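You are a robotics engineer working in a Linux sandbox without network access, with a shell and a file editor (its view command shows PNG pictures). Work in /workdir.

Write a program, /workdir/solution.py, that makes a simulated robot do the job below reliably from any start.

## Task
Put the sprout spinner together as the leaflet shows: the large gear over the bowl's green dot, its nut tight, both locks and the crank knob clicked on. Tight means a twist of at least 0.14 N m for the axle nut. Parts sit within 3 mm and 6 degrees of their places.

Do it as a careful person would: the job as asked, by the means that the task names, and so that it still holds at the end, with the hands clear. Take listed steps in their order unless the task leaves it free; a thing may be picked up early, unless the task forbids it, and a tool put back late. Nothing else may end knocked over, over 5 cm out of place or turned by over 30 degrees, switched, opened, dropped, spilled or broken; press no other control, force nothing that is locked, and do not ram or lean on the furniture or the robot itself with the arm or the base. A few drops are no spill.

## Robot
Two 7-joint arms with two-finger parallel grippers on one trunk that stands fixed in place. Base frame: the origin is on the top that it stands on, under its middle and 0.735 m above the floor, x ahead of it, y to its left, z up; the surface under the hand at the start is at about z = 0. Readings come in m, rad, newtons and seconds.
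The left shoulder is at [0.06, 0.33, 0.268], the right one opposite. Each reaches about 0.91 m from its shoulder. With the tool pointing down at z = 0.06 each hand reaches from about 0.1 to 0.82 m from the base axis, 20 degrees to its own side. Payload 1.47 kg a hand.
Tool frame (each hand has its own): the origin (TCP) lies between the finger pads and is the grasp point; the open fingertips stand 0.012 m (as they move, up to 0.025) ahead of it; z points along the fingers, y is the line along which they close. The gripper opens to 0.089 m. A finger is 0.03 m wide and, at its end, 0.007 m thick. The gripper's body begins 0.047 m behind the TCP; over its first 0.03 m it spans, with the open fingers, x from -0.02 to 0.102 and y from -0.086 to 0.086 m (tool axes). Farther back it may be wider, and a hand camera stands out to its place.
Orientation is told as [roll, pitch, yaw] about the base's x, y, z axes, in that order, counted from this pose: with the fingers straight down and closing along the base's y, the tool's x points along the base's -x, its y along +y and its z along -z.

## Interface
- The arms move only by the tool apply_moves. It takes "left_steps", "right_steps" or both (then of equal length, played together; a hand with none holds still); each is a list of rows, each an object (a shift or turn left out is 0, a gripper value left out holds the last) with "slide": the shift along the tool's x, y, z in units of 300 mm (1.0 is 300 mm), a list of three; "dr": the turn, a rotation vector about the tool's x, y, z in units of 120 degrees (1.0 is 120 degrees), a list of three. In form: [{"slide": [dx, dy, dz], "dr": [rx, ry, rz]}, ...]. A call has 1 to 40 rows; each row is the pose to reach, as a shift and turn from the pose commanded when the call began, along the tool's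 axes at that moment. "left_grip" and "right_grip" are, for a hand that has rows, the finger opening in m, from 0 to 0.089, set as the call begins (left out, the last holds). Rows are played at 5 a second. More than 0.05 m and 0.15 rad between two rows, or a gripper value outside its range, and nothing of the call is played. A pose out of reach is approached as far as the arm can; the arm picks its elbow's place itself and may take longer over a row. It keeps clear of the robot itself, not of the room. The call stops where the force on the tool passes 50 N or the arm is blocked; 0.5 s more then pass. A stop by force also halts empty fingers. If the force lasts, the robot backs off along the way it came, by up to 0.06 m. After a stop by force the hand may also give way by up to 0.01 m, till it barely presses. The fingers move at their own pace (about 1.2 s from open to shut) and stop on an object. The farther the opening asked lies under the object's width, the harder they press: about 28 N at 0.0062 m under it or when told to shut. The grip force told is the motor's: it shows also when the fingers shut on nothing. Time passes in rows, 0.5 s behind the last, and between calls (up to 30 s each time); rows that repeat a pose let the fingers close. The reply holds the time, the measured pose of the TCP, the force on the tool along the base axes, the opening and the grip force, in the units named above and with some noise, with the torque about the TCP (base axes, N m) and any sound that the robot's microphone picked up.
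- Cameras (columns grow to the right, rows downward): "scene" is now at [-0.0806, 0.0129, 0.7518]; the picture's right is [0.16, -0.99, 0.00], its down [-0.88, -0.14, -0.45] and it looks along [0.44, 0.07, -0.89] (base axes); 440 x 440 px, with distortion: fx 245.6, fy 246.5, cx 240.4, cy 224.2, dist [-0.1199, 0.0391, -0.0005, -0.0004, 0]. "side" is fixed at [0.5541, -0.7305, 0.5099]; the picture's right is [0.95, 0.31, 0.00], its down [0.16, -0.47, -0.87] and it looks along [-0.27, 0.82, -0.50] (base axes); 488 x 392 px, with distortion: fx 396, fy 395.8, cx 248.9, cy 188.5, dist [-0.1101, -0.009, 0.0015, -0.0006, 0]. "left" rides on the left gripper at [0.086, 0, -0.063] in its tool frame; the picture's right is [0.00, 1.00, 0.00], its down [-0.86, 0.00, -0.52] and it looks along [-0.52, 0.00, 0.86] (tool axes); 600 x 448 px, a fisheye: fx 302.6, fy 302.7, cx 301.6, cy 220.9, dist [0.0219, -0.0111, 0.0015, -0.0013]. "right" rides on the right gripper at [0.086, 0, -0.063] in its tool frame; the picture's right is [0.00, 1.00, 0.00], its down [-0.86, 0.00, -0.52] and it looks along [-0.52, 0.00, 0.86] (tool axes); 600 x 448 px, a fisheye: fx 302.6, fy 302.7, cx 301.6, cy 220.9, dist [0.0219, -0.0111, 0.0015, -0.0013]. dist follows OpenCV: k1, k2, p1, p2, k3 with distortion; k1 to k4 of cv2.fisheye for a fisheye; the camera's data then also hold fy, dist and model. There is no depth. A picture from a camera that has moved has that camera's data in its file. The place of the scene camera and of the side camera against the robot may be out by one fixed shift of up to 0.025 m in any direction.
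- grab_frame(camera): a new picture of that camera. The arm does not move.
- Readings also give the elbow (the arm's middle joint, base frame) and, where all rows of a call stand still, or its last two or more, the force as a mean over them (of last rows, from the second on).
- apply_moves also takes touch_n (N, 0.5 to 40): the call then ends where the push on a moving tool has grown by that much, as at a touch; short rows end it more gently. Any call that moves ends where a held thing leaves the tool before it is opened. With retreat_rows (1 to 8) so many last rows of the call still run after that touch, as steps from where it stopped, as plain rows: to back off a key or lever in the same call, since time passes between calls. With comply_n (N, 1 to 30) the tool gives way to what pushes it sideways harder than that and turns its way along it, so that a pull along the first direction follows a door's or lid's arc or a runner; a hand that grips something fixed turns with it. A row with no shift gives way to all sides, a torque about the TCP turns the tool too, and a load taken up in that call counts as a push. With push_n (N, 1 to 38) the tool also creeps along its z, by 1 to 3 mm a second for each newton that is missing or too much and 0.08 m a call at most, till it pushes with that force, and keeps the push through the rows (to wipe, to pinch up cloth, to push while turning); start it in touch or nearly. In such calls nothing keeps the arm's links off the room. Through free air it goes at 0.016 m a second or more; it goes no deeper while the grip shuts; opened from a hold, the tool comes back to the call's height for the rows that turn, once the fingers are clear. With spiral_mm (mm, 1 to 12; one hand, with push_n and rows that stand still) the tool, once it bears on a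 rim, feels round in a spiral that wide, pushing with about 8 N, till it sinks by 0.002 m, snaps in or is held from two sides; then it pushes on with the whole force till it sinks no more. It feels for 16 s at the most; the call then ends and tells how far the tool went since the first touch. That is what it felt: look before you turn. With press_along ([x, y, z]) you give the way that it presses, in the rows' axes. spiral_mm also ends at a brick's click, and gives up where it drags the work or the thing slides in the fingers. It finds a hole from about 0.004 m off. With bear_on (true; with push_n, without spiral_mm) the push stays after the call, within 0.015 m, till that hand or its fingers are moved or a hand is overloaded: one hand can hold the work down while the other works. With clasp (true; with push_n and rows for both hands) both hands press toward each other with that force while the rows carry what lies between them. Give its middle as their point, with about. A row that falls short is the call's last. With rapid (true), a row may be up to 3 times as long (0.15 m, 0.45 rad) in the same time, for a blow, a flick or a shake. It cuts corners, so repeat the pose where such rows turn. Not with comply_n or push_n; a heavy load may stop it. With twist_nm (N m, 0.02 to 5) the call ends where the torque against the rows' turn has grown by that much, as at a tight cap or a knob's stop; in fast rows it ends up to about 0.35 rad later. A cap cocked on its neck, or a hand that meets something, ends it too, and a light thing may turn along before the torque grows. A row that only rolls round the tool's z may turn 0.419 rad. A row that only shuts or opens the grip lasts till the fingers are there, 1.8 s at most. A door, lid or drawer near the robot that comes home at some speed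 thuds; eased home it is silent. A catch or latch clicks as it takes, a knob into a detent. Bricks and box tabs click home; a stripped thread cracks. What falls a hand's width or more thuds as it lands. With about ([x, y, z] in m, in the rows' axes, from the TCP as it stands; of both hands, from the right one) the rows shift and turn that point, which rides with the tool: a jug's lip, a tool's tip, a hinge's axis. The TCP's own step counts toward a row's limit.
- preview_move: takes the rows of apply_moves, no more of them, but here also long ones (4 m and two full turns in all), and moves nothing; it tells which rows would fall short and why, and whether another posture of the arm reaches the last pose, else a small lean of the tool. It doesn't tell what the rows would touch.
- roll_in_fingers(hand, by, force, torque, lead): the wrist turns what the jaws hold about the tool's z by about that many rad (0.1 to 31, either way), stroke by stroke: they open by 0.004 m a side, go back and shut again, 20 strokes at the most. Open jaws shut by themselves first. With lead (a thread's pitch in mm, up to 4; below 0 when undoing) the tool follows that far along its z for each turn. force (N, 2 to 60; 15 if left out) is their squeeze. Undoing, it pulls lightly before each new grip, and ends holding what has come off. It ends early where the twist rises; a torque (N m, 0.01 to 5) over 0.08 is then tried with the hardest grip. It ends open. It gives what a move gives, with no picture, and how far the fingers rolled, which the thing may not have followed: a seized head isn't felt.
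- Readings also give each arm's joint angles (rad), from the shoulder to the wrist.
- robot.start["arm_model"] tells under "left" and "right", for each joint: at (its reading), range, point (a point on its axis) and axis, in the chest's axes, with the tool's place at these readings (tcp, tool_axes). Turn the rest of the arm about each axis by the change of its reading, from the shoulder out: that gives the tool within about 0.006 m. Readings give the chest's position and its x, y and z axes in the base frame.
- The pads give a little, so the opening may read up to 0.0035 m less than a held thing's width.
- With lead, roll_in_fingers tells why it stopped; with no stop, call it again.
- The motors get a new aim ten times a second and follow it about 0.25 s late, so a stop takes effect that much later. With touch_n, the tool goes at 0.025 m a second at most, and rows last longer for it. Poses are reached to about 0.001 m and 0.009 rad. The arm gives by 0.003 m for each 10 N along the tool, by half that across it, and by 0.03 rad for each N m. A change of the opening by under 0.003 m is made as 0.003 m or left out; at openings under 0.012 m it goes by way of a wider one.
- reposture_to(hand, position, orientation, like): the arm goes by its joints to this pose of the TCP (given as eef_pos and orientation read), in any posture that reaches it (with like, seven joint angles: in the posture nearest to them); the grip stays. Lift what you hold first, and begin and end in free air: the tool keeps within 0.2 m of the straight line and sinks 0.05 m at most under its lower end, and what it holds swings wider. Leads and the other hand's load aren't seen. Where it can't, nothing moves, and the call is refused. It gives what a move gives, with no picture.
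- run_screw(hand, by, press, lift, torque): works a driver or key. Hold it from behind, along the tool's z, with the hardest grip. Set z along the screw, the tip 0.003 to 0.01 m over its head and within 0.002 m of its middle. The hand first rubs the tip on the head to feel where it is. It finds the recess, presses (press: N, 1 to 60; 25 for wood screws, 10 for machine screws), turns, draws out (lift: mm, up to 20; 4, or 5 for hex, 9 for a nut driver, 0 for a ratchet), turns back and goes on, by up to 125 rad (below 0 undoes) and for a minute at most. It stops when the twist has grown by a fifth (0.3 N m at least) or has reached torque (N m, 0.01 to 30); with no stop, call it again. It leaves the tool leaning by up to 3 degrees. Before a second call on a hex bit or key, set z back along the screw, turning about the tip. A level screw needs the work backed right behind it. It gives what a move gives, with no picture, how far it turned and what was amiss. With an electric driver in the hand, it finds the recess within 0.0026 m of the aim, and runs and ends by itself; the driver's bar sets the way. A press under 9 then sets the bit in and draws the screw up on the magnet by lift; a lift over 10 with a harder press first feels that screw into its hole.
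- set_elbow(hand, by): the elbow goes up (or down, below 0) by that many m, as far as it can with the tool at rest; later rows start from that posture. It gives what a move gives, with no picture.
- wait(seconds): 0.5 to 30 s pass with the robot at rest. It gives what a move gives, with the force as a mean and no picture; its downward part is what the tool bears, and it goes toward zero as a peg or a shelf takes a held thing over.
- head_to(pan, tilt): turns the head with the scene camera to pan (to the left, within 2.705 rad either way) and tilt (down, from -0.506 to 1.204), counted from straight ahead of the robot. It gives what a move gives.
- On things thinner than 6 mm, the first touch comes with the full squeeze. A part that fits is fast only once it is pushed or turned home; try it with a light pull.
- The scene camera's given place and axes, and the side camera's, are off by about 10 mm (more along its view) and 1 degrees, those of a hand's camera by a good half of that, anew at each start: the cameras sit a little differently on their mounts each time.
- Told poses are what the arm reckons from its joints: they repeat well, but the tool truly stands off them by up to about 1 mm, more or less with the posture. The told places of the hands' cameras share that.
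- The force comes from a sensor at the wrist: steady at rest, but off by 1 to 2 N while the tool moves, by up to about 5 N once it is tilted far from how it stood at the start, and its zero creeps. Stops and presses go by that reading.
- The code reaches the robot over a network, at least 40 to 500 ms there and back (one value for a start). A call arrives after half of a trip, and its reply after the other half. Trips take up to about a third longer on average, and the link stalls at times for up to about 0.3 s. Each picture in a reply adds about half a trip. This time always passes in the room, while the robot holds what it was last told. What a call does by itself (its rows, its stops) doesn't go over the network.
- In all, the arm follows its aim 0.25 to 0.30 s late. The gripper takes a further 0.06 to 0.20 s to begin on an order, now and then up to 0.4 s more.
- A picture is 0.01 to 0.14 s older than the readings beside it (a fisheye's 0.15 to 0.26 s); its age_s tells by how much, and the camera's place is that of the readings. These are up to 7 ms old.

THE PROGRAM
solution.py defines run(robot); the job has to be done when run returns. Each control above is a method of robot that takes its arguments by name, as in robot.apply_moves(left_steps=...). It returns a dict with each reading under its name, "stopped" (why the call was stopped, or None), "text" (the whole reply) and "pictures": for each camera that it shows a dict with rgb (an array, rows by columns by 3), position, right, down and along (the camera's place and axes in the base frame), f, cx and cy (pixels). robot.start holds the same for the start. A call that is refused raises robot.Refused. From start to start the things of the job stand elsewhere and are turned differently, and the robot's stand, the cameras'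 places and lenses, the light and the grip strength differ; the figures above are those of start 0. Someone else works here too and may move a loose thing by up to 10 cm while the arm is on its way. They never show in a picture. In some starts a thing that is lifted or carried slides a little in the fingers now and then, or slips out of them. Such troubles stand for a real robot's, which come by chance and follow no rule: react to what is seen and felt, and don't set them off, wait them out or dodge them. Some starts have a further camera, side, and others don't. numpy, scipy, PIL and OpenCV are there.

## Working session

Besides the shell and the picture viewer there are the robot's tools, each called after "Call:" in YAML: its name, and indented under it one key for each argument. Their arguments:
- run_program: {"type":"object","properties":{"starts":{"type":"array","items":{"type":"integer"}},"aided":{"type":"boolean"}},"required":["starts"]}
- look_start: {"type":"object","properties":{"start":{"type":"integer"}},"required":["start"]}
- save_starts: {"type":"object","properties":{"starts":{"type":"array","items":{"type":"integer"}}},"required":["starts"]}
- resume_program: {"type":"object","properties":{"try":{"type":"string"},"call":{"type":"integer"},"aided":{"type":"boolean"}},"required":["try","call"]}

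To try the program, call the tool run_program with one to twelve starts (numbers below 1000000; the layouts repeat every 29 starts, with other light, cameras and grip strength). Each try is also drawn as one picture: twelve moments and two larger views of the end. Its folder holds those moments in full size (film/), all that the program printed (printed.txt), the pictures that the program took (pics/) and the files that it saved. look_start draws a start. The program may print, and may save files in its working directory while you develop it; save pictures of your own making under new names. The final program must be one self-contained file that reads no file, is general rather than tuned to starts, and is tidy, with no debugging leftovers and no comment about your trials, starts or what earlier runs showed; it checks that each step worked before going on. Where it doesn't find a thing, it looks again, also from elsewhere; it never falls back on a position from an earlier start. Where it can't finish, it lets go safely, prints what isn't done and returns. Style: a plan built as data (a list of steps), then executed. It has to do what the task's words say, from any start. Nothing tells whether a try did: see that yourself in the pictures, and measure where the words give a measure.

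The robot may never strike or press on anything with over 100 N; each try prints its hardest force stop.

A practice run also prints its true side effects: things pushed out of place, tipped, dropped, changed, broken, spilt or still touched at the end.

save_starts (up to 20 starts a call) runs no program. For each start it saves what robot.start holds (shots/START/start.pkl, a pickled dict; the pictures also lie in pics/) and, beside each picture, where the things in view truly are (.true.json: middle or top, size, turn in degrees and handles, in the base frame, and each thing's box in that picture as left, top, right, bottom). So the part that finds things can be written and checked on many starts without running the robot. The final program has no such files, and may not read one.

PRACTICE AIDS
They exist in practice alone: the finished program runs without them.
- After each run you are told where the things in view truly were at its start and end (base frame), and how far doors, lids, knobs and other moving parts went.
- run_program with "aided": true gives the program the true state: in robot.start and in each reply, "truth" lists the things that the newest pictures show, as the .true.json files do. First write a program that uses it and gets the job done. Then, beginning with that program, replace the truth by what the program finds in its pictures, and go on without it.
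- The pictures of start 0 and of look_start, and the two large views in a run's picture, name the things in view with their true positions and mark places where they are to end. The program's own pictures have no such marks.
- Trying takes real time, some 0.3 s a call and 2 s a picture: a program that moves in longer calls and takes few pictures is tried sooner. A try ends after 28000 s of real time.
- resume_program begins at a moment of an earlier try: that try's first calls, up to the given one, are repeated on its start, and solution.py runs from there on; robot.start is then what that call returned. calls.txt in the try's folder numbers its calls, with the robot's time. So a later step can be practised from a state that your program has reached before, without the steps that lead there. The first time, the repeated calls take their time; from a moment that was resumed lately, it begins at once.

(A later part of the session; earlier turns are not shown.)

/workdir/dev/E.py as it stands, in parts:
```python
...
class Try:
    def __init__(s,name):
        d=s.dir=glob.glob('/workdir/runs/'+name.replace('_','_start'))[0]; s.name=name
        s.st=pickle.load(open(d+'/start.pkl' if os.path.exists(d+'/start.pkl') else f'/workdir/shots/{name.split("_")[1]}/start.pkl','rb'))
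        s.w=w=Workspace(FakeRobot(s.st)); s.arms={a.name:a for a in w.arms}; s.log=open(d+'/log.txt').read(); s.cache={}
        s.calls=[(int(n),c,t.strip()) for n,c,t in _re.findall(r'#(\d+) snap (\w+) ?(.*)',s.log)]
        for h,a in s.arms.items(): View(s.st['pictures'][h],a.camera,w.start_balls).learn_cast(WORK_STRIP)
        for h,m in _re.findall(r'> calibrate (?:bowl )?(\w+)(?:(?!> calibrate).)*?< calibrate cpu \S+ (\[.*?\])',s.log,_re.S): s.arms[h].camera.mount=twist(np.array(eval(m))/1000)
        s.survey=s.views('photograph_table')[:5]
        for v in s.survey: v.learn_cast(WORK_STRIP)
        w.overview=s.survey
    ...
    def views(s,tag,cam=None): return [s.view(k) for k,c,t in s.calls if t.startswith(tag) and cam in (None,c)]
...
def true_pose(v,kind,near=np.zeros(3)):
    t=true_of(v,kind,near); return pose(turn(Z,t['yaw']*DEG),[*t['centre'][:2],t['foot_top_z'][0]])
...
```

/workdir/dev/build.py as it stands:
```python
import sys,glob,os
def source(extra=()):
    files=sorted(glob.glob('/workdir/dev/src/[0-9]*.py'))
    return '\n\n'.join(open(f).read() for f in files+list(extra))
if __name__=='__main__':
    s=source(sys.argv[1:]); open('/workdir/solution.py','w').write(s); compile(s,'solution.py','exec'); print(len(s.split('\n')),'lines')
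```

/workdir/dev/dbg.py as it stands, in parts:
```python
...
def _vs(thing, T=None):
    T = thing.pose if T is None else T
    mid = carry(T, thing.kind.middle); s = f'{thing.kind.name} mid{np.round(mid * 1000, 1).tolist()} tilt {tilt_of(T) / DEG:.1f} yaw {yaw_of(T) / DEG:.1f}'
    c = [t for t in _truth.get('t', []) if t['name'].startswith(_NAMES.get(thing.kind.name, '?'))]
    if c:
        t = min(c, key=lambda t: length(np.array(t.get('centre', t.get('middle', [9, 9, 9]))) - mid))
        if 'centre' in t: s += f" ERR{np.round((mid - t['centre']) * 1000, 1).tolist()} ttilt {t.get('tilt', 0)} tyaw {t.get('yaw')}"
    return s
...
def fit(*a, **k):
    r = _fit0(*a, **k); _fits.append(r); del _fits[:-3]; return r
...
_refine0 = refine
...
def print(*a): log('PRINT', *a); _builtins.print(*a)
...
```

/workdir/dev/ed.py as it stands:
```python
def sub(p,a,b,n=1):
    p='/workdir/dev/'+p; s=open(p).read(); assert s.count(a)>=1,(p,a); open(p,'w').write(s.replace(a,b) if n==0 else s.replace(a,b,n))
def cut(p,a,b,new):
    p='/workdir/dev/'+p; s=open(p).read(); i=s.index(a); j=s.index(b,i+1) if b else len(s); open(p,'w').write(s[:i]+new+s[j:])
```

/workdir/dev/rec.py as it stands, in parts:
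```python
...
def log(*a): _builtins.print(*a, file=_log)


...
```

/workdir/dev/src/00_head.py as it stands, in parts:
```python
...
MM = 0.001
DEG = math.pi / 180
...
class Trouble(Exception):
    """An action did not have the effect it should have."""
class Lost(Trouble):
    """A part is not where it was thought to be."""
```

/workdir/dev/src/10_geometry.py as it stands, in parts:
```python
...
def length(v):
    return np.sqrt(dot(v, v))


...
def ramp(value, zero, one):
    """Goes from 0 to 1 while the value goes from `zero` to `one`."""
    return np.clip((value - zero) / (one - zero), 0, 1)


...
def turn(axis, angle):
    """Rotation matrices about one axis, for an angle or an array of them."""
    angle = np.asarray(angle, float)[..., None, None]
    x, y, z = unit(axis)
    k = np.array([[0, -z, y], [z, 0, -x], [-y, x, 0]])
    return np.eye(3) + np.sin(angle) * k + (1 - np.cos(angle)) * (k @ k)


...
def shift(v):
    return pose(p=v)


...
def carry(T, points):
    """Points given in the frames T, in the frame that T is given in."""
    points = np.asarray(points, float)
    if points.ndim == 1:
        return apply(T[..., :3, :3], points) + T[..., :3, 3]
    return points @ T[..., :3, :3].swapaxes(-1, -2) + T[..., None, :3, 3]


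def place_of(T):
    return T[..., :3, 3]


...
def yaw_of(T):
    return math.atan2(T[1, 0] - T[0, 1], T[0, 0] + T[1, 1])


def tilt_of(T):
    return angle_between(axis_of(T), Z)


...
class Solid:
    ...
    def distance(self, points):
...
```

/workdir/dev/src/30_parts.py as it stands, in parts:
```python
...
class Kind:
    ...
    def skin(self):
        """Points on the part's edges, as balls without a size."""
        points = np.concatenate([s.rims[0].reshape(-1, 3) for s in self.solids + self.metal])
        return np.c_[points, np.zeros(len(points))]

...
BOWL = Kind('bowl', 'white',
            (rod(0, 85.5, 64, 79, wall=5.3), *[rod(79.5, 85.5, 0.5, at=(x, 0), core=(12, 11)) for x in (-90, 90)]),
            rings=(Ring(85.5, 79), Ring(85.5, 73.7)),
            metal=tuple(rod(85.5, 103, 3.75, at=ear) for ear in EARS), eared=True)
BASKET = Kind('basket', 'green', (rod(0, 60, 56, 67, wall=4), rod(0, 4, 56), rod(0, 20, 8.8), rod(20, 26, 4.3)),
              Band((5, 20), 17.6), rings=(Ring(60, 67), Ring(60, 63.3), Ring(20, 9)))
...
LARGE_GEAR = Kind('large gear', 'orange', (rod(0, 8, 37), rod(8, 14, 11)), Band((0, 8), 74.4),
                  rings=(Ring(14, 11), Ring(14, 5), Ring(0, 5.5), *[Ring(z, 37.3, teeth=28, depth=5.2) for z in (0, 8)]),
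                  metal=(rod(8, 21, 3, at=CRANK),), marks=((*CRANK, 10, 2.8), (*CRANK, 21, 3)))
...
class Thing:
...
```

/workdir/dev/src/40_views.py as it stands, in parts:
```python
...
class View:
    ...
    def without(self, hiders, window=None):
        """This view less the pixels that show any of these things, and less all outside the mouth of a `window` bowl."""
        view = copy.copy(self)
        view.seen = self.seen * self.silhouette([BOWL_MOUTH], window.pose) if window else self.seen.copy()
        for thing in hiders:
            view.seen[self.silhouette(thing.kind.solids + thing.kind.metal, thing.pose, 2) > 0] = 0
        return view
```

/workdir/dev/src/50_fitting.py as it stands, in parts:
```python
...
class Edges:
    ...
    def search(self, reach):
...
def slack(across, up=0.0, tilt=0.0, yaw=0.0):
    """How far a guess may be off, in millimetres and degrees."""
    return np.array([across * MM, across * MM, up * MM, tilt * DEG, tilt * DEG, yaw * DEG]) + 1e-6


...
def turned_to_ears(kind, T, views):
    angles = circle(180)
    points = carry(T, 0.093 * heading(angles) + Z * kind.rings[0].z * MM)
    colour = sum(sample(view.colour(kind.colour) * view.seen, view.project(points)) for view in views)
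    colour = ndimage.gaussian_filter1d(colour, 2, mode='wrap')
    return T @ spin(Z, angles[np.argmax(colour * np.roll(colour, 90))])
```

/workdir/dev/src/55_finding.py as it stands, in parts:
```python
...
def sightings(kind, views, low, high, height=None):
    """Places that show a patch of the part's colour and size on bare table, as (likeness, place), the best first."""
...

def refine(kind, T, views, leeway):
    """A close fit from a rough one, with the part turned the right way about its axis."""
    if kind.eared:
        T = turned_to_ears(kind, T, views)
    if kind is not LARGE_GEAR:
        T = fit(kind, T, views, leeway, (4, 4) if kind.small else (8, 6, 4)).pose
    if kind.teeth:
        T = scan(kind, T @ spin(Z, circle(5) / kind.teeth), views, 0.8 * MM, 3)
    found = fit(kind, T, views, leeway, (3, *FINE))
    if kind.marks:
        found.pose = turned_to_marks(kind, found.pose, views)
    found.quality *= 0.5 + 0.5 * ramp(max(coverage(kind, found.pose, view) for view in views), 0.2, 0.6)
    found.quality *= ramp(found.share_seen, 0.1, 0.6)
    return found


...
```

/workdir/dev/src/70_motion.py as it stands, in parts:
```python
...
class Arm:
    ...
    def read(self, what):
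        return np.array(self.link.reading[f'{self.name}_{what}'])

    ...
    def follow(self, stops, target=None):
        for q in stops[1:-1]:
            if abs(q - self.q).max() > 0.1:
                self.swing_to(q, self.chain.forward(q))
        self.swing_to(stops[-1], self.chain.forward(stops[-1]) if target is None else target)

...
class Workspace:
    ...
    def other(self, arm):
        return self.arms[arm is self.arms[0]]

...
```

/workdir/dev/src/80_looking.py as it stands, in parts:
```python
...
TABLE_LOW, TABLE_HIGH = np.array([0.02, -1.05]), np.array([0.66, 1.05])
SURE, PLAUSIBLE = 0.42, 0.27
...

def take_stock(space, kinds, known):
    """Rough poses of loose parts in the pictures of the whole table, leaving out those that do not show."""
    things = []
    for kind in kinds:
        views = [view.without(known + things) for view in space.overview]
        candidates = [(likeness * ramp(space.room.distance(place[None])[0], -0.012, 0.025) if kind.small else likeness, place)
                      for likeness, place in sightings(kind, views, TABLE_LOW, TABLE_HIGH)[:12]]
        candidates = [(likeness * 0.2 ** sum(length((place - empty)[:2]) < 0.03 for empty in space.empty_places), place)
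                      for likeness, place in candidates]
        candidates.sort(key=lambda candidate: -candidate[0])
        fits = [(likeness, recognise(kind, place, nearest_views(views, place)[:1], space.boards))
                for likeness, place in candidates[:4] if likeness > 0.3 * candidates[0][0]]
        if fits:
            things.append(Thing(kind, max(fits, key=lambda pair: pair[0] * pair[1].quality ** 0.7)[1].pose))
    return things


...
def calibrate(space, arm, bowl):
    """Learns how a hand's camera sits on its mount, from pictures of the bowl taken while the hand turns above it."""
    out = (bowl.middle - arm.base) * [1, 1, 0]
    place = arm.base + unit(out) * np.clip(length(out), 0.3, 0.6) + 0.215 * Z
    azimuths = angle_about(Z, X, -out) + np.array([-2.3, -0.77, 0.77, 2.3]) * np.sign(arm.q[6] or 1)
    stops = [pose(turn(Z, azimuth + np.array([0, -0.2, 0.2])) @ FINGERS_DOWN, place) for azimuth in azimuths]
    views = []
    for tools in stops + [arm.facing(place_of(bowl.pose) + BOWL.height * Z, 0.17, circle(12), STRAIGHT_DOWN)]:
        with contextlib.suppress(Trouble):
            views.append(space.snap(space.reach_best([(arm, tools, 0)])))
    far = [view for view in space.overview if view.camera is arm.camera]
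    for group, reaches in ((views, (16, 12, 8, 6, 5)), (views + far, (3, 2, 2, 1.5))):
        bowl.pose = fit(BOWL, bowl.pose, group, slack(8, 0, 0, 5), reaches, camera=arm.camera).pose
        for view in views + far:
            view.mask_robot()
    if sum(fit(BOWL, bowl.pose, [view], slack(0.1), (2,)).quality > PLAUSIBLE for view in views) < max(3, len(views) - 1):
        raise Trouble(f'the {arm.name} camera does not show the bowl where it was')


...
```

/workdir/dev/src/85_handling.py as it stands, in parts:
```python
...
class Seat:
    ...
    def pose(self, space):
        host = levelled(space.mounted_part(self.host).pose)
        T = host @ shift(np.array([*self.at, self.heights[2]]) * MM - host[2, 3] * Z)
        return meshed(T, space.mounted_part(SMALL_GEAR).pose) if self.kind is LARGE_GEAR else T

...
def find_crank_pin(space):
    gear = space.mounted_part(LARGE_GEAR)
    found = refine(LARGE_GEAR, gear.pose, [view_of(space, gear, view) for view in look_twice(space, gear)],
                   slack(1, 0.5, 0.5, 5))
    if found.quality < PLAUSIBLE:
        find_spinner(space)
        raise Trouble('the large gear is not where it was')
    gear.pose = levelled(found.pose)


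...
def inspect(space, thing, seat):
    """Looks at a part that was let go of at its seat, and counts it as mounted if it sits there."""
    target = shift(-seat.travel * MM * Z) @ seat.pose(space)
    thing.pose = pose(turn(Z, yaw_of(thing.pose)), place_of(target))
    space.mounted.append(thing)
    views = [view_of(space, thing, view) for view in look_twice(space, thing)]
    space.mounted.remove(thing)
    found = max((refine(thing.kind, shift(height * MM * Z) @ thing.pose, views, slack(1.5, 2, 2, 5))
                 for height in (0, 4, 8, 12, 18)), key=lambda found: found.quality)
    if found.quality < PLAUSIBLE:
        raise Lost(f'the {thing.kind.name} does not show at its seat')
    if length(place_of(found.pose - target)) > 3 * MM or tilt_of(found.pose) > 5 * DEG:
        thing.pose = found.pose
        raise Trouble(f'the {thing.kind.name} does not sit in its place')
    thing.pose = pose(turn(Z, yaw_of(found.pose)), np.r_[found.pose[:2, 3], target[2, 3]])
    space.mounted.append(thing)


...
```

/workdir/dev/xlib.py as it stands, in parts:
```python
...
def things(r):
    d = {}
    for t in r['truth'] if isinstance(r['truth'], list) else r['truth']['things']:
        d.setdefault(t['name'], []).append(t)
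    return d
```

```bash
cd /workdir/dev; python - <<'E'
from ed import *
sub('src/55_finding.py','''def refine(kind, T, views, leeway):
    """A close fit from a rough one, with the part turned the right way about its axis."""
    if kind.eared:
        T = turned_to_ears(kind, T, views)
    if kind is not LARGE_GEAR:
        T = fit(kind, T, views, leeway, (4, 4) if kind.small else (8, 6, 4)).pose
''','''def refine(kind, T, views, leeway, rough=True):
    """A close fit from a rough or a near one, with the part turned the right way about its axis."""
    if kind.eared and rough:
        T = turned_to_ears(kind, T, views)
    if kind is not LARGE_GEAR:
        T = fit(kind, T, views, leeway, (8, 6, 4) if rough and not kind.small else (4, 4)).pose
''')
sub('src/80_looking.py','''        if fits:
            things.append(Thing(kind, max(fits, key=lambda pair: pair[0] * pair[1].quality ** 0.7)[1].pose))
''','''        fits = [pair for pair in fits if kind.small or kind.colour != 'white' or pair[1].quality > 0.24]
        if fits:
            things.append(Thing(kind, max(fits, key=lambda pair: pair[0] * pair[1].quality ** 0.7)[1].pose))
''')
sub('src/80_looking.py','''        candidates = [(likeness * ramp(space.room.distance(place[None])[0], -0.012, 0.025) if kind.small else likeness, place)
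                      for likeness, place in sightings(kind, views, TABLE_LOW, TABLE_HIGH)[:12]]
        candidates = [(likeness * 0.2 ** sum(length((place - empty)[:2]) < 0.03 for empty in space.empty_places), place)
                      for likeness, place in candidates]
        candidates.sort(key=lambda candidate: -candidate[0])
''','''        candidates = sorted([(likeness * (promise(space, place) if kind.small else 1), place) for likeness, place in
                             sightings(kind, views, TABLE_LOW, TABLE_HIGH)[:12]], key=lambda candidate: -candidate[0])
''')
sub('src/80_looking.py','def take_stock(','''def promise(space, place):
    """From 0 to 1: less for a place inside something else, or one where a close look has found nothing."""
    looks = sum(length((place - empty)[:2]) < 0.03 for empty in space.empty_places)
    return ramp(space.room.distance(place[None])[0], -0.012, 0.025) * 0.2 ** looks


def take_stock(''')
sub('src/80_looking.py','''    if sum(fit(BOWL, bowl.pose, [view], slack(0.1), (2,)).quality > PLAUSIBLE for view in views) < max(3, len(views) - 1):
        raise Trouble(f'the {arm.name} camera does not show the bowl where it was')''','''    if len(views) < 3 or min(fit(BOWL, bowl.pose, [view], slack(0.5), (2, 2)).quality for view in views) < PLAUSIBLE:
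        arm.camera.mount = pose()
        raise Lost(f'the {arm.name} camera does not show the bowl where it was')''')
cut('src/85_handling.py','    found = max((refine(thing.kind, shift(height','    thing.pose = pose(turn(Z, yaw_of(found.pose)), np.r_','''    found, *raised = (refine(thing.kind, shift(height * MM * Z) @ thing.pose, views, leeway, rough=False) for height, leeway in (
        (0, slack(1, 0.7, 0.5, 5)), *((height, slack(1.5, 2, 2, 5)) for height in (6, 10, 14, 19))))
    astray = max(raised, key=lambda other: other.quality)
    if astray.quality > max(1.25 * found.quality, PLAUSIBLE) and length(place_of(astray.pose - target)) > 3.5 * MM:
        thing.pose = astray.pose
        raise Trouble(f'the {thing.kind.name} does not sit in its place')
    if found.quality < 0.2:
        raise Lost(f'the {thing.kind.name} does not show at its seat')
''')
sub('src/85_handling.py','slack(1, 0.5, 0.5, 5))','slack(1, 0.5, 0.5, 5), rough=False)')
sub('dbg.py','def refine(kind, T, views, leeway):\n    r = _refine0(kind, T, views, leeway)','def refine(kind, T, views, leeway, **k):\n    r = _refine0(kind, T, views, leeway, **k)')
sub('dbg.py',"{np.round((mid - t['centre']) * 1000, 1).tolist()}","{np.round((carry(T, Z * (thing.kind.skin[:, 2].max() / 2)) - t['centre']) * 1000, 1).tolist()}")
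E
cat > t53.py <<'E'
from E import *
for name in ('021_1','021_3','021_12'):
    r=Try(name); vs=r.views('inspect')[:2]; kind=BASKET
    T=true_pose(vs[0],kind); B=Thing(BOWL,true_pose(vs[0],BOWL)); vs=[v.without([],B) for v in vs]
    for h,l in ((0,slack(1,.7,.5,5)),*((h,slack(1.5,2,2,5)) for h in (6,10,14,19))):
        f=refine(kind,shift(h*MM*Z)@T,vs,l,rough=False); print(name,h,round(f.quality,2),(place_of(f.pose-T)*1000).round(1),round(tilt_of(f.pose)/DEG,1))
E
python t53.py; grep -A40 "> slide_on" ../runs/021_start1/log.txt | head -22 | cut -c1-230;  grep -A12 "> pick_up" ../runs/021_start1/log.txt | head -14 | cut -c1-230
```

```text
021_1 0 0.51 [-0.3  0.  -1. ] 0.0
021_1 6 0.31 [1.4 3.  5.7] 4.1
021_1 10 0.2 [-0.6 -0.8  9. ] 1.5
021_1 14 0.23 [-1.   0.9 10.9] 2.8
021_1 19 0.19 [ 0.1 -2.8 25.1] 2.1
021_3 0 0.45 [-0.8 -0.  -0.8] 0.3
021_3 6 0.26 [0.2 1.2 5.6] 1.5
021_3 10 0.22 [-0.4  1.3  8.2] 1.6
021_3 14 0.21 [-1.   1.4 12.7] 1.9
021_3 19 0.17 [-3.  -1.9 16.3] 2.7
021_12 0 0.55 [ 0.1  1.6 -0.9] 0.2
021_12 6 0.28 [-2.1  3.2  5.9] 3.4
021_12 10 0.23 [-1.2  1.1  9.9] 1.1
021_12 14 0.22 [-1.   1.9 11.9] 1.9
021_12 19 0.23 [ 1.4 -0.2 19.9] 1.0
> slide_on basket left
  #87 t=135.0 w=241 apply_ {'left_steps': 2} p[291.5, -126.8, 153.7] F[0.5, 0.7, -0.4] M[-0.11, 0.07, 0.0] gap 17.7 q[1.08, 0.26, 0.08, 1.93, -0.17, 1.01, 2.05]
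  #88 t=136.1 w=243 apply_ {'left_steps': 2} p[290.6, -126.2, 153.5] F[0.2, 0.3, -0.6] M[-0.03, 0.04, 0.0] gap 17.7 q[1.07, 0.25, 0.08, 1.94, -0.15, 1.01, 2.04]
  #89 t=140.9 w=252 apply_ {'left_steps': 20, 'touch_n': 6} p[290.9, -126.1, 61.6] F[0.2, 0.5, -0.2] M[-0.07, 0.04, 0.0] gap 17.7 q[1.13, 0.4, 0.01, 2.01, -0.18, 0.78, 2.07]
  #90 t=142.0 w=254 apply_ {'left_steps': 2} p[291.0, -126.1, 62.7] F[0.2, 0.6, -0.3] M[-0.09, 0.04, 0.0] gap 17.7 q[1.13, 0.4, 0.01, 2.02, -0.18, 0.78, 2.07]
  #91 t=143.1 w=255 apply_ {'left_steps': 2} p[290.6, -126.8, 61.3] F[0.2, 0.3, -0.4] M[-0.04, 0.05, 0.0] gap 17.7 q[1.13, 0.41, 0.01, 2.01, -0.17, 0.79, 2.07]
  #92 t=147.9 w=262 apply_ {'left_steps': 20, 'touch_n': 3} p[290.7, -126.7, 42.6] F[0.3, 0.3, -0.1] M[-0.07, 0.05, 0.0] gap 17.7 q[1.14, 0.44, 0.0, 2.02, -0.19, 0.74, 2.09]
  #93 t=149.8 w=266 apply_ {'left_steps': 6, 'push_n': 3.6, 'press_along': [-0.1336, 0.004, 0.991]} p[291.0, -126.8, 42.6] F[-0.1, -0.5, 2.4] M[-0.14, 0.05, -0.01] gap 17.7 q[1.14, 0.44, 0.0, 2.02, -0.19, 0.74, 2.08]
< slide_on cpu 0.0 short -1.3 off [0.2, -0.3]
  #94 t=151.8 w=270 apply_ {'left_steps': 6, 'push_n': 7.6, 'press_along': [-0.1326, 0.002, 0.9912]} p[291.1, -126.8, 42.5] F[-1.0, 2.3, 7.1] M[-0.1, 0.08, -0.01] gap 17.7 q[1.14, 0.44, 0.0, 2.02, -0.19, 0.74, 2.08]
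> let_go left
  #95 t=153.6 w=273 apply_ {'left_steps': 1, 'left_grip': 0.0296} p[291.0, -126.6, 42.4] F[0.2, 0.5, 0.3] M[-0.07, 0.04, 0.0] gap 29.9 q[1.14, 0.44, 0.0, 2.02, -0.19, 0.74, 2.08]
  #96 t=157.3 w=277 apply_ {'left_steps': 15, 'touch_n': 12} p[285.2, -133.0, 103.4] F[0.3, 0.4, 0.1] M[-0.05, 0.06, 0.0] gap 29.9 q[1.14, 0.34, 0.02, 1.97, -0.17, 0.89, 2.07]
  #97 t=159.0 w=280 apply_ {'left_steps': 1, 'left_grip': 0.0888} p[285.3, -133.0, 103.2] F[0.3, 0.5, 0.0] M[-0.06, 0.06, 0.0] gap 88.4 q[1.14, 0.34, 0.02, 1.97, -0.17, 0.89, 2.07]
> inspect basket basket
  #98 t=160.4 w=282 repost {'hand': 'left'} p[279.9, -133.7, 137.7] F[0.1, 0.5, 0.2] M[-0.06, 0.05, -0.01] gap 88.4 q[1.21, 0.31, 0.02, 1.91, -0.3, 1.04, 2.09]
  #99 t=161.3 w=283 repost {'hand': 'left'} p[279.8, -133.7, 137.5] F[0.1, 0.5, 0.1] M[-0.06, 0.05, -0.01] gap 88.4 q[1.21, 0.31, 0.02, 1.91, -0.3, 1.04, 2.09]
  #100 snap left inspect
  #101 t=164.6 w=288 repost {'hand': 'left'} p[465.2, 220.7, 360.0] F[0.2, 0.2, 0.0] M[-0.02, 0.04, -0.01] gap 88.4 q[0.24, -0.2, 0.02, 1.87, 0.0, 1.46, 2.09]
  #102 t=166.3 w=290 repost {'hand': 'left'} p[465.5, 221.8, 359.8] F[0.4, 0.4, 0.2] M[-0.06, 0.06, 0.0] gap 88.4 q[0.24, -0.2, 0.02, 1.87, 0.0, 1.46, 2.09]
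  #103 t=168.2 w=293 repost {'hand': 'right'} p[292.2, -136.0, 139.4] F[-0.1, 0.6, -0.1] M[-0.08, -0.01, 0.01] gap 88.7 q[0.66, -0.45, 0.04, 2.74, 0.02, 0.85, 2.08]
  #104 t=169.2 w=294 repost {'hand': 'right'} p[292.2, -136.1, 139.3] F[-0.2, 0.6, -0.1] M[-0.08, -0.03, 0.01] gap 88.7 q[0.66, -0.45, 0.04, 2.74, 0.02, 0.85, 2.08]
> pick_up basket left
  #71 t=106.3 w=195 apply_ {'left_steps': 1, 'left_grip': 0.0296} p[479.6, 330.0, 359.8] F[0.5, 0.2, 0.2] M[-0.02, 0.09, 0.0] gap 29.2 q[0.01, -0.2, -0.01, 1.87, 0.0, 1.46, -2.68]
  #72 t=108.1 w=197 repost {'hand': 'right'} p[465.5, -221.4, 360.2] F[0.1, 1.0, 0.1] M[-0.14, 0.03, 0.01] gap 88.7 q[0.26, -0.2, 0.0, 1.87, 0.0, 1.46, 1.46]
  #73 t=109.0 w=199 repost {'hand': 'right'} p[465.6, -221.1, 359.9] F[0.4, 0.6, -0.1] M[-0.08, 0.06, 0.02] gap 88.7 q[0.26, -0.19, 0.0, 1.87, -0.0, 1.46, 1.46]
  #74 t=115.9 w=208 repost {'hand': 'left'} p[221.5, 86.5, 106.7] F[0.6, 0.2, 0.2] M[-0.03, 0.1, 0.02] gap 29.2 q[0.95, -0.32, 0.08, 2.73, -0.05, 0.84, 2.66]
  #75 t=116.9 w=209 repost {'hand': 'left'} p[221.6, 86.3, 106.8] F[0.5, 0.2, 0.2] M[-0.02, 0.08, 0.01] gap 29.2 q[0.95, -0.32, 0.08, 2.73, -0.05, 0.84, 2.66]
  #76 snap left pick_up
  #77 t=120.4 w=215 apply_ {'left_steps': 12, 'touch_n': 6} p[221.7, 94.2, 54.3] F[0.1, 0.3, 0.1] M[-0.05, 0.03, 0.01] gap 29.2 q[0.92, -0.18, 0.09, 2.8, -0.08, 0.63, 2.68]
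  #78 t=122.5 w=217 apply_ {'left_steps': 7, 'touch_n': 6} p[221.2, 95.3, 41.9] F[0.3, 0.4, 0.2] M[-0.05, 0.07, 0.01] gap 29.2 q[0.91, -0.14, 0.1, 2.81, -0.11, 0.58, 2.72]
  #79 t=123.7 w=219 apply_ {'left_steps': 2} p[221.1, 95.2, 42.9] F[0.2, 0.4, -0.1] M[-0.06, 0.05, 0.01] gap 29.2 q[0.91, -0.14, 0.1, 2.81, -0.09, 0.59, 2.7]
  #80 t=124.8 w=220 apply_ {'left_steps': 2} p[222.1, 95.2, 42.8] F[0.3, 0.4, -0.1] M[-0.05, 0.06, 0.01] gap 29.2 q[0.91, -0.14, 0.1, 2.81, -0.09, 0.58, 2.69]
  #81 t=126.1 w=222 apply_ {'left_steps': 1, 'left_grip': 0.0} p[221.9, 95.3, 42.7] F[0.3, 0.7, 0.2] M[-0.06, 0.1, 0.01] gap 17.7 q[0.91, -0.14, 0.1, 2.81, -0.1, 0.58, 2.7]
  #82 t=129.3 w=228 apply_ {'left_steps': 12, 'touch_n': 12} p[222.2, 94.9, 91.9] F[0.3, 0.6, -0.7] M[-0.08, 0.05, 0.0] gap 17.7 q[0.97, -0.31, 0.04, 2.77, -0.08, 0.79, 2.68]
```

```bash
cd /workdir/dev; python - <<'E'
from ed import *
sub('src/70_motion.py','            if abs(q - self.q).max() > 0.1:\n','            if min(abs(q - self.q).max(), abs(q - stops[-1]).max()) > 0.03:\n')
E
cd /workdir; python dev/build.py dev/rec.py dev/dbg.py
```

```text
2229 lines
```

Call:
run_program:
  starts: [0,1,3,4,7,12]
  aided: true

```text
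start 0: the program ran to its end; ended at 993 s after 459 calls; force stops 0; side effects: none; picture: runs/022_start0/film.png
truly, at the start (base frame, m): spinner bowl middle [0.293, 0.073, 0.052], turned -105.0 degrees; spinner basket middle [0.29, 0.355, 0.04], turned 76.0 degrees; drive disc middle [0.438, 0.525, 0.033], turned -84.0 degrees; spinner lid middle [0.385, -0.193, 0.024], turned -92.0 degrees; small gear middle [0.304, 0.23, 0.01], turned 129.0 degrees; large gear middle [0.198, -0.144, 0.021], turned -102.0 degrees; lid lock middle [0.165, 0.459, 0.01], turned -115.0 degrees; lid lock middle [0.212, -0.284, 0.02], turned 116.0 degrees; axle nut middle [0.326, -0.377, 0.013], turned -43.0 degrees; black crank knob middle [0.208, -0.236, 0.02], turned -7.0 degrees; spinner parts board middle [0.34, 0.4, 0.005], turned -90.0 degrees; sprout spinner leaflet middle [0.615, 0.069, 0.133], turned -91.0 degrees; spinner parts board middle [0.325, -0.211, 0.005], turned -92.0 degrees
truly, at the end (base frame, m): spinner bowl middle [0.293, 0.073, 0.052], turned -105.0 degrees; spinner basket middle [0.293, 0.073, 0.04], turned 85.0 degrees; drive disc middle [0.293, 0.073, 0.087], turned -115.0 degrees; spinner lid middle [0.293, 0.074, 0.1], turned -105.0 degrees; small gear middle [0.293, 0.074, 0.1], turned -115.0 degrees; large gear middle [0.247, 0.086, 0.101], turned -113.0 degrees; lid lock middle [0.316, 0.162, 0.101], turned -166.0 degrees; lid lock middle [0.269, -0.015, 0.101], turned 147.0 degrees; axle nut middle [0.246, 0.086, 0.118], turned -28.0 degrees; black crank knob middle [0.236, 0.062, 0.12], turned -60.0 degrees; spinner parts board middle [0.325, -0.211, 0.005], turned -92.0 degrees; sprout spinner leaflet middle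 [0.615, 0.069, 0.133], turned -91.0 degrees; spinner parts board middle [0.34, 0.4, 0.005], turned -90.0 degrees
small gear onto the shaft: the fingers did not shut on the small gear as they should
screw the nut tight: the nut is no longer where it was
The spinner is put together.

start 1: the program ran to its end; ended at 947 s after 424 calls; force stops 0; side effects: none; picture: runs/022_start1/film.png
truly, at the start (base frame, m): spinner bowl middle [0.292, -0.126, 0.052], turned -89.0 degrees; spinner basket middle [0.222, 0.097, 0.04], turned -12.0 degrees; drive disc middle [0.463, 0.287, 0.033], turned -40.0 degrees; spinner lid middle [0.489, -0.428, 0.024], turned -171.0 degrees; small gear middle [0.336, 0.05, 0.01], turned -148.0 degrees; large gear middle [0.236, -0.296, 0.021], turned 68.0 degrees; lid lock middle [0.346, 0.299, 0.02], turned -11.0 degrees; lid lock middle [0.296, -0.586, 0.01], turned 60.0 degrees; axle nut middle [0.22, -0.383, 0.023], turned 100.0 degrees; black crank knob middle [0.283, -0.414, 0.02], turned 147.0 degrees; sprout spinner leaflet middle [0.619, -0.103, 0.133], turned -93.0 degrees; spinner parts board middle [0.344, 0.2, 0.005], turned -90.0 degrees; spinner parts board middle [0.337, -0.409, 0.005], turned -93.0 degrees
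truly, at the end (base frame, m): spinner bowl middle [0.296, -0.127, 0.052], turned -94.0 degrees; spinner basket middle [0.296, -0.126, 0.04], turned -74.0 degrees; drive disc middle [0.296, -0.127, 0.087], turned -131.0 degrees; spinner lid middle [0.296, -0.126, 0.1], turned -94.0 degrees; small gear middle [0.296, -0.127, 0.1], turned 102.0 degrees; large gear middle [0.248, -0.123, 0.101], turned -111.0 degrees; lid lock middle [0.303, -0.035, 0.101], turned -14.0 degrees; lid lock middle [0.289, -0.218, 0.101], turned 45.0 degrees; axle nut middle [0.248, -0.123, 0.118], turned -119.0 degrees; black crank knob middle [0.239, -0.147, 0.12], turned -84.0 degrees; spinner parts board middle [0.337, -0.409, 0.005], turned -93.0 degrees; sprout spinner leaflet middle [0.619, -0.103, 0.133], turned -93.0 degrees; spinner parts board middle [0.344, 0.2, 0.005], turned -90.0 degrees
The spinner is put together.

start 3: the program ran to its end; ended at 1085 s after 464 calls; force stops 0; side effects: none; picture: runs/022_start3/film.png
truly, at the start (base frame, m): spinner bowl middle [0.348, -0.209, 0.052], turned -74.0 degrees; spinner basket middle [0.197, 0.078, 0.04], turned 69.0 degrees; drive disc middle [0.378, 0.291, 0.032], turned -101.0 degrees; spinner lid middle [0.427, -0.571, 0.024], turned -8.0 degrees; small gear middle [0.149, 0.209, 0.017], turned 42.0 degrees; large gear middle [0.205, -0.404, 0.019], turned 151.0 degrees; lid lock middle [0.485, 0.13, 0.01], turned -48.0 degrees; lid lock middle [0.275, -0.712, 0.01], turned 65.0 degrees; axle nut middle [0.19, -0.296, 0.013], turned -47.0 degrees; black crank knob middle [0.19, -0.556, 0.019], turned -41.0 degrees; spinner parts board middle [0.32, 0.137, 0.005], turned -81.0 degrees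; sprout spinner leaflet middle [0.61, -0.232, 0.133], turned -87.0 degrees; spinner parts board middle [0.322, -0.544, 0.005], turned -90.0 degrees
truly, at the end (base frame, m): spinner bowl middle [0.348, -0.209, 0.052], turned -74.0 degrees; spinner basket middle [0.348, -0.209, 0.04], turned -15.0 degrees; drive disc middle [0.348, -0.209, 0.087], turned 148.0 degrees; spinner lid middle [0.348, -0.209, 0.1], turned -74.0 degrees; small gear middle [0.348, -0.209, 0.1], turned -92.0 degrees; large gear middle [0.302, -0.222, 0.101], turned 175.0 degrees; lid lock middle [0.322, -0.121, 0.101], turned -106.0 degrees; lid lock middle [0.374, -0.298, 0.101], turned 104.0 degrees; axle nut middle [0.302, -0.223, 0.118], turned -14.0 degrees; black crank knob middle [0.276, -0.22, 0.12], turned 140.0 degrees; sprout spinner leaflet middle [0.61, -0.232, 0.133], turned -87.0 degrees; spinner parts board middle [0.322, -0.544, 0.005], turned -90.0 degrees; spinner parts board middle [0.32, 0.137, 0.005], turned -81.0 degrees
click the first lock on: the fingers did not shut on the lock as they should
The spinner is put together.

start 4: the program ran to its end; ended at 445 s after 203 calls; force stops 0; side effects: none; picture: runs/022_start4/film.png
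truly, at the start (base frame, m): spinner bowl middle [0.294, -0.213, 0.052], turned -86.0 degrees; spinner basket middle [0.22, 0.033, 0.04], turned 180.0 degrees; drive disc middle [0.215, 0.229, 0.03], turned -75.0 degrees; spinner lid middle [0.421, -0.586, 0.024], turned -62.0 degrees; small gear middle [0.444, -0.011, 0.02], turned -109.0 degrees; large gear middle [0.143, -0.463, 0.016], turned -109.0 degrees; lid lock middle [0.368, 0.032, 0.02], turned 28.0 degrees; lid lock middle [0.21, -0.589, 0.02], turned -103.0 degrees; axle nut middle [0.461, -0.328, 0.013], turned -105.0 degrees; black crank knob middle [0.344, -0.412, 0.019], turned -135.0 degrees; spinner parts board middle [0.323, 0.074, 0.005], turned -88.0 degrees; sprout spinner leaflet middle [0.622, -0.194, 0.133], turned -92.0 degrees; spinner parts board middle [0.324, -0.5, 0.005], turned -92.0 degrees
truly, at the end (base frame, m): spinner bowl middle [0.294, -0.214, 0.052], turned -85.0 degrees; spinner basket middle [0.294, -0.213, 0.04], turned 3.0 degrees; spinner lid middle [0.293, -0.213, 0.1], turned -86.0 degrees; small gear middle [0.444, -0.011, 0.02], turned -109.0 degrees; large gear middle [0.143, -0.463, 0.016], turned -109.0 degrees; lid lock middle [0.386, -0.051, 0.019], turned 177.0 degrees; lid lock middle [0.301, -0.305, 0.102], turned -17.0 degrees; axle nut middle [0.461, -0.328, 0.013], turned -105.0 degrees; black crank knob middle [0.344, -0.412, 0.019], turned -135.0 degrees; spinner parts board middle [0.323, 0.074, 0.005], turned -88.0 degrees; sprout spinner leaflet middle [0.622, -0.194, 0.133], turned -92.0 degrees; spinner parts board middle [0.324, -0.5, 0.005], turned -92.0 degrees
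Traceback (most recent call last):
  File "solution.py", line 2011, in mount
    check_hold(space, arm, view)
    ~~~~~~~~~~^^^^^^^^^^^^^^^^^^
  File "solution.py", line 2174, in check_hold
    h0 = arm.hold; _hold0(space, arm, view); d = untwist(inverse(h0) @ _fits[-1].pose @ inverse(arm.load.pose) @ arm.hold)
                   ~~~~~~^^^^^^^^^^^^^^^^^^
  File "solution.py", line 1819, in check_hold
    axes = np.c_[np.cross(closing, axis_of(thing.pose)), closing, axis_of(thing.pose)]
                                           ^^^^^^^^^^
AttributeError: 'NoneType' object has no attribute 'pose'

start 7: the program ran to its end; ended at 762 s after 384 calls; force stops 0; side effects: none; picture: runs/022_start7/film.png
truly, at the start (base frame, m): spinner bowl middle [0.346, -0.099, 0.052], turned -75.0 degrees; spinner basket middle [0.164, 0.156, 0.037], turned 6.0 degrees; drive disc middle [0.451, 0.232, 0.033], turned -12.0 degrees; spinner lid middle [0.45, -0.429, 0.024], turned 8.0 degrees; small gear middle [0.373, 0.056, 0.015], turned 57.0 degrees; large gear middle [0.154, -0.562, 0.018], turned 31.0 degrees; lid lock middle [0.222, 0.257, 0.02], turned 178.0 degrees; lid lock middle [0.224, -0.41, 0.02], turned 174.0 degrees; axle nut middle [0.415, -0.261, 0.013], turned 135.0 degrees; black crank knob middle [0.157, -0.241, 0.01], turned -85.0 degrees; sprout spinner leaflet middle [0.622, -0.081, 0.133], turned -93.0 degrees; spinner parts board middle [0.34, 0.2, 0.005], turned -90.0 degrees; spinner parts board middle [0.304, -0.45, 0.005], turned -81.0 degrees
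truly, at the end (base frame, m): spinner bowl middle [0.345, -0.099, 0.052], turned -76.0 degrees; spinner basket middle [0.345, -0.099, 0.04], turned 33.0 degrees; drive disc middle [0.345, -0.1, 0.087], turned -64.0 degrees; spinner lid middle [0.345, -0.099, 0.1], turned -76.0 degrees; small gear middle [0.007, -0.267, 0.012], turned -40.0 degrees; large gear middle [0.154, -0.562, 0.018], turned 31.0 degrees; lid lock middle [0.324, -0.01, 0.101], turned 177.0 degrees; lid lock middle [0.367, -0.188, 0.101], turned 168.0 degrees; axle nut middle [0.415, -0.261, 0.013], turned 135.0 degrees; black crank knob middle [0.157, -0.241, 0.01], turned -85.0 degrees; spinner parts board middle [0.34, 0.2, 0.005], turned -90.0 degrees; spinner parts board middle [0.304, -0.45, 0.005], turned -81.0 degrees; sprout spinner leaflet middle [0.622, -0.081, 0.133], turned -93.0 degrees
lid on, its axle over the green dot: the lid stops 3 mm short of its seat
small gear onto the shaft: the small gear stops 3 mm short of its seat
small gear onto the shaft: the small gear stops 17 mm short of its seat
Traceback (most recent call last):
  File "solution.py", line 1853, in put_down
    check_hold(space, arm, space.snap(arm))
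    ~~~~~~~~~~^^^^^^^^^^^^^^^^^^^^^^^^^^^^^
  File "solution.py", line 2174, in check_hold
    h0 = arm.hold; _hold0(space, arm, view); d = untwist(inverse(h0) @ _fits[-1].pose @ inverse(arm.load.pose) @ arm.hold)
                   ~~~~~~^^^^^^^^^^^^^^^^^^
  File "solution.py", line 1819, in check_hold
    axes = np.c_[np.cross(closing, axis_of(thing.pose)), closing, axis_of(thing.pose)]
                                           ^^^^^^^^^^
AttributeError: 'NoneType' object has no attribute 'pose'

start 12: the program ran to its end; ended at 1185 s after 584 calls; force stops 0; side effects: none; picture: runs/022_start12/film.png
truly, at the start (base frame, m): spinner bowl middle [0.291, 0.311, 0.052], turned -90.0 degrees; spinner basket middle [0.186, 0.525, 0.04], turned -147.0 degrees; drive disc middle [0.437, 0.724, 0.033], turned 1.0 degrees; spinner lid middle [0.4, 0.0, 0.024], turned -90.0 degrees; small gear middle [0.181, 0.665, 0.02], turned 135.0 degrees; large gear middle [0.448, 0.154, 0.011], turned 4.0 degrees; lid lock middle [0.321, 0.552, 0.02], turned -31.0 degrees; lid lock middle [0.227, -0.165, 0.009], turned -179.0 degrees; axle nut middle [0.159, 0.09, 0.013], turned 7.0 degrees; black crank knob middle [0.355, -0.138, 0.019], turned 96.0 degrees; spinner parts board middle [0.34, -0.02, 0.005], turned -90.0 degrees; sprout spinner leaflet middle [0.618, 0.314, 0.133], turned -91.0 degrees; spinner parts board middle [0.31, 0.597, 0.005], turned -81.0 degrees
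truly, at the end (base frame, m): spinner bowl middle [0.288, 0.313, 0.052], turned -93.0 degrees; spinner basket middle [0.288, 0.313, 0.04], turned 152.0 degrees; drive disc middle [0.288, 0.313, 0.087], turned -56.0 degrees; spinner lid middle [0.289, 0.313, 0.1], turned -93.0 degrees; small gear middle [0.288, 0.313, 0.1], turned 60.0 degrees; large gear middle [0.241, 0.316, 0.101], turned 98.0 degrees; lid lock middle [0.283, 0.221, 0.101], turned -162.0 degrees; lid lock middle [0.294, 0.405, 0.101], turned -43.0 degrees; axle nut middle [0.241, 0.316, 0.118], turned 125.0 degrees; black crank knob middle [0.249, 0.342, 0.12], turned 119.0 degrees; spinner parts board middle [0.31, 0.597, 0.005], turned -81.0 degrees; sprout spinner leaflet middle [0.618, 0.314, 0.133], turned -91.0 degrees; spinner parts board middle [0.34, -0.019, 0.005], turned -90.0 degrees; napkin middle [0.281, -0.294, 0.022], its own corners [[0.389, -0.296, 0.006], [0.291, -0.258, 0.001], [0.171, -0.268, 0.001], [0.261, -0.352, 0.001]], 16% lying open
small gear onto the shaft: no arm gets to where it is needed
click the knob onto the crank pin: the knob does not click
click the knob onto the crank pin: the knob does not click
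click the knob onto the crank pin: the knob does not click
click the knob onto the crank pin: the knob does not click
click the knob onto the crank pin: the knob is no longer where it was
Not done: click the knob onto the crank pin
```

```bash
cd /workdir/runs; cat > ../dev/L.py <<'E'
"""L.py run from to [width]: compact log between two regex hits"""
import sys,re,glob
d=glob.glob('/workdir/runs/'+sys.argv[1].replace('_','_start'))[0]; L=open(d+'/log.txt').read().split('\n')
a=next(i for i,l in enumerate(L) if re.search(sys.argv[2],l)); b=next((i for i,l in enumerate(L) if i>a and re.search(sys.argv[3],l)),len(L)-1)
mode=sys.argv[4] if len(sys.argv)>4 else 'c'
for l in L[a:b+1]:
    if l.startswith('> ') and not l.startswith(('> slide','> let','> put','> pick','> find')): continue
    if l.startswith('  #'):
        if mode=='n' or ' snap ' in l and 'heard' not in l or ' repost ' in l and 'stop' not in l and mode!='a': continue
        l=re.sub(r' w=\d+| apply_|\'|left_|right_|, \'press_along\': \[.*?\]','',l); l=re.sub(r', press_along: \[.*?\]','',l)
        if mode!='a': l=re.sub(r' q\[.*?\]','',l)
        l=l.replace(', ',',').replace(': ',':')
    else: l=re.sub(r' cpu \S+| ttilt 0| tyaw \S+','',l).replace(', ',',')
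    print(l[:260])
E
python ../dev/L.py 022_0 "STEP 11" "END" | tail -42
```

```text
  #413 t=912.4 {steps:15,touch_n:12} p[400.0,-184.4,98.5] F[0.2,-0.4,0.7] M[0.0,0.04,0.01] gap 30.8
  #414 t=914.1 {steps:1,grip:0.0888} p[400.1,-184.3,98.4] F[0.1,-0.5,0.7] M[0.02,0.02,0.0] gap 88.8
< best_nearby q 0.50 knob mid[401.4,-158.9,19.5] tilt 90.0 yaw 89.7 ERR[0.4,0.1,-0.5] ttilt 90
< best_nearby q 0.45 knob mid[401.0,-158.8,19.5] tilt 90.0 yaw 90.5 ERR[-0.0,0.2,-0.5] ttilt 90
< locate knob mid[401.0,-158.8,19.5] tilt 90.0 yaw 90.5 ERR[-0.0,0.2,-0.5] ttilt 90
< next_move right a-45 u-9 d3.0 t45 SEAT
> pick_up knob right
  #420 t=922.4 {steps:1,grip:0.031} p[391.2,-168.4,88.7] F[-0.2,0.1,0.9] M[-0.04,0.01,-0.02] gap 30.8
  #424 t=929.1 {steps:12,touch_n:6} p[401.8,-131.0,50.8] F[0.0,-0.5,0.7] M[0.1,0.01,-0.01] gap 30.8
  #425 t=931.4 {steps:8,touch_n:6} p[401.0,-138.6,41.8] F[0.2,-0.3,0.6] M[0.07,0.02,-0.03] gap 30.8
  #426 t=932.5 {steps:2} p[399.8,-139.0,41.6] F[0.0,-0.5,0.7] M[0.09,0.01,0.0] gap 30.8
  #427 t=933.6 {steps:2} p[401.4,-138.6,41.7] F[-0.3,-0.6,0.6] M[0.1,-0.03,0.02] gap 30.8
  #428 t=935.1 {steps:1,grip:0.0} p[401.3,-138.6,41.7] F[-0.8,-0.7,0.9] M[0.11,-0.05,0.05] gap 18.8
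  #429 t=938.2 {steps:12,touch_n:12} p[401.3,-138.7,91.4] F[-0.1,-0.6,0.4] M[0.1,-0.01,0.0] gap 18.8
< pick_up q 0.42 seen 1.00 knob mid[401.4,-158.9,69.2] tilt 90.0 yaw 90.4 ERR[0.4,0.1,49.2] ttilt 90
< check_hold q 0.00 seen 0.00 change [0.0,0.0,0.0,-0.0,-0.0,0.0] knob mid[235.4,61.7,177.0] tilt 0.2 yaw 127.2 ERR[0.4,-0.3,-0.0] ttilt 1
< check_host False q 0.19 seen 0.66 large gear mid[244.8,83.5,96.7] tilt 0.0 yaw -113.0 ERR[-1.2,-1.5,-0.8]
> find_spinner
   refine q 0.54 seen 0.70 lid mid[292.2,72.4,100.0] tilt 0.0 yaw 75.3 ERR[-0.8,-1.6,-0.0]
> slide_on knob right
  #442 t=956.9 {steps:2} p[248.4,43.9,197.6] F[0.0,-0.7,0.3] M[0.04,-0.03,-0.04] gap 18.8
  #443 t=958.0 {steps:2} p[248.7,43.5,197.5] F[0.0,-0.4,0.2] M[0.02,-0.02,-0.03] gap 18.8
  #444 t=960.7 {steps:10,touch_n:6} p[248.4,43.5,157.2] F[0.1,-0.4,0.2] M[0.02,-0.02,-0.01] gap 18.8
  #445 t=964.2 {steps:14,touch_n:3} p[248.9,43.7,144.5] F[0.2,-0.5,0.8] M[-0.02,-0.04,-0.01] gap 18.8
  #446 t=966.1 {steps:6,push_n:4.2} p[249.2,44.0,141.7] F[-0.9,-1.0,4.2] M[0.07,0.02,-0.01] gap 18.8
  #447 t=968.0 {steps:6,push_n:4.2} p[249.2,44.0,141.7] F[-0.7,-1.4,4.4] M[0.09,0.03,-0.02] gap 18.8
< slide_on short -3.5 off [0.6,0.4]
  #448 t=969.9 {steps:6,push_n:12.2} p[249.7,44.5,141.4] F[-2.4,-2.3,13.3] M[0.17,0.19,0.03] gap 18.8
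  #449 t=971.8 {steps:6,push_n:17.2} p[250.1,44.4,141.4] F[-3.4,-3.1,15.9] M[0.19,0.24,0.03] gap 18.8
  #450 t=973.8 {steps:6,push_n:21.2} p[249.8,44.3,140.3] F[-4.5,-4.6,20.5] M[0.26,0.3,0.11] gap 18.8 heard:snap
> let_go right
  #451 t=975.9 {steps:1,grip:0.031} p[249.9,44.1,140.3] F[-0.2,-0.3,0.5] M[-0.02,-0.06,-0.03] gap 30.8
  #452 t=979.4 {steps:14,touch_n:12} p[276.7,7.1,177.4] F[0.2,-0.7,0.3] M[0.05,0.01,-0.02] gap 30.8
  #453 t=981.1 {steps:1,grip:0.0888} p[276.4,7.1,177.2] F[0.2,-0.4,0.3] M[0.02,0.0,0.0] gap 88.8
   refine q 0.33 seen 0.80 knob mid[236.3,62.5,123.2] tilt 0.5 yaw 127.1 ERR[0.3,0.5,3.2]
   refine q 0.32 seen 0.80 knob mid[236.3,61.8,125.8] tilt 3.5 yaw 127.2 ERR[0.3,-0.2,5.8]
   refine q 0.23 seen 0.71 knob mid[235.4,61.0,134.2] tilt 3.7 yaw 127.2 ERR[-0.6,-1.0,14.2]
   refine q 0.25 seen 0.71 knob mid[235.5,61.0,137.2] tilt 3.8 yaw 127.2 ERR[-0.5,-1.0,17.2]
   refine q 0.27 seen 0.70 knob mid[235.4,61.1,140.1] tilt 4.2 yaw 127.4 ERR[-0.6,-0.9,20.1]
< inspect knob mid[236.4,62.3,124.0] tilt 0.0 yaw 127.1 ERR[0.4,0.3,4.0]
PRINT The spinner is put together.
=== END t=992 wall 2077
```

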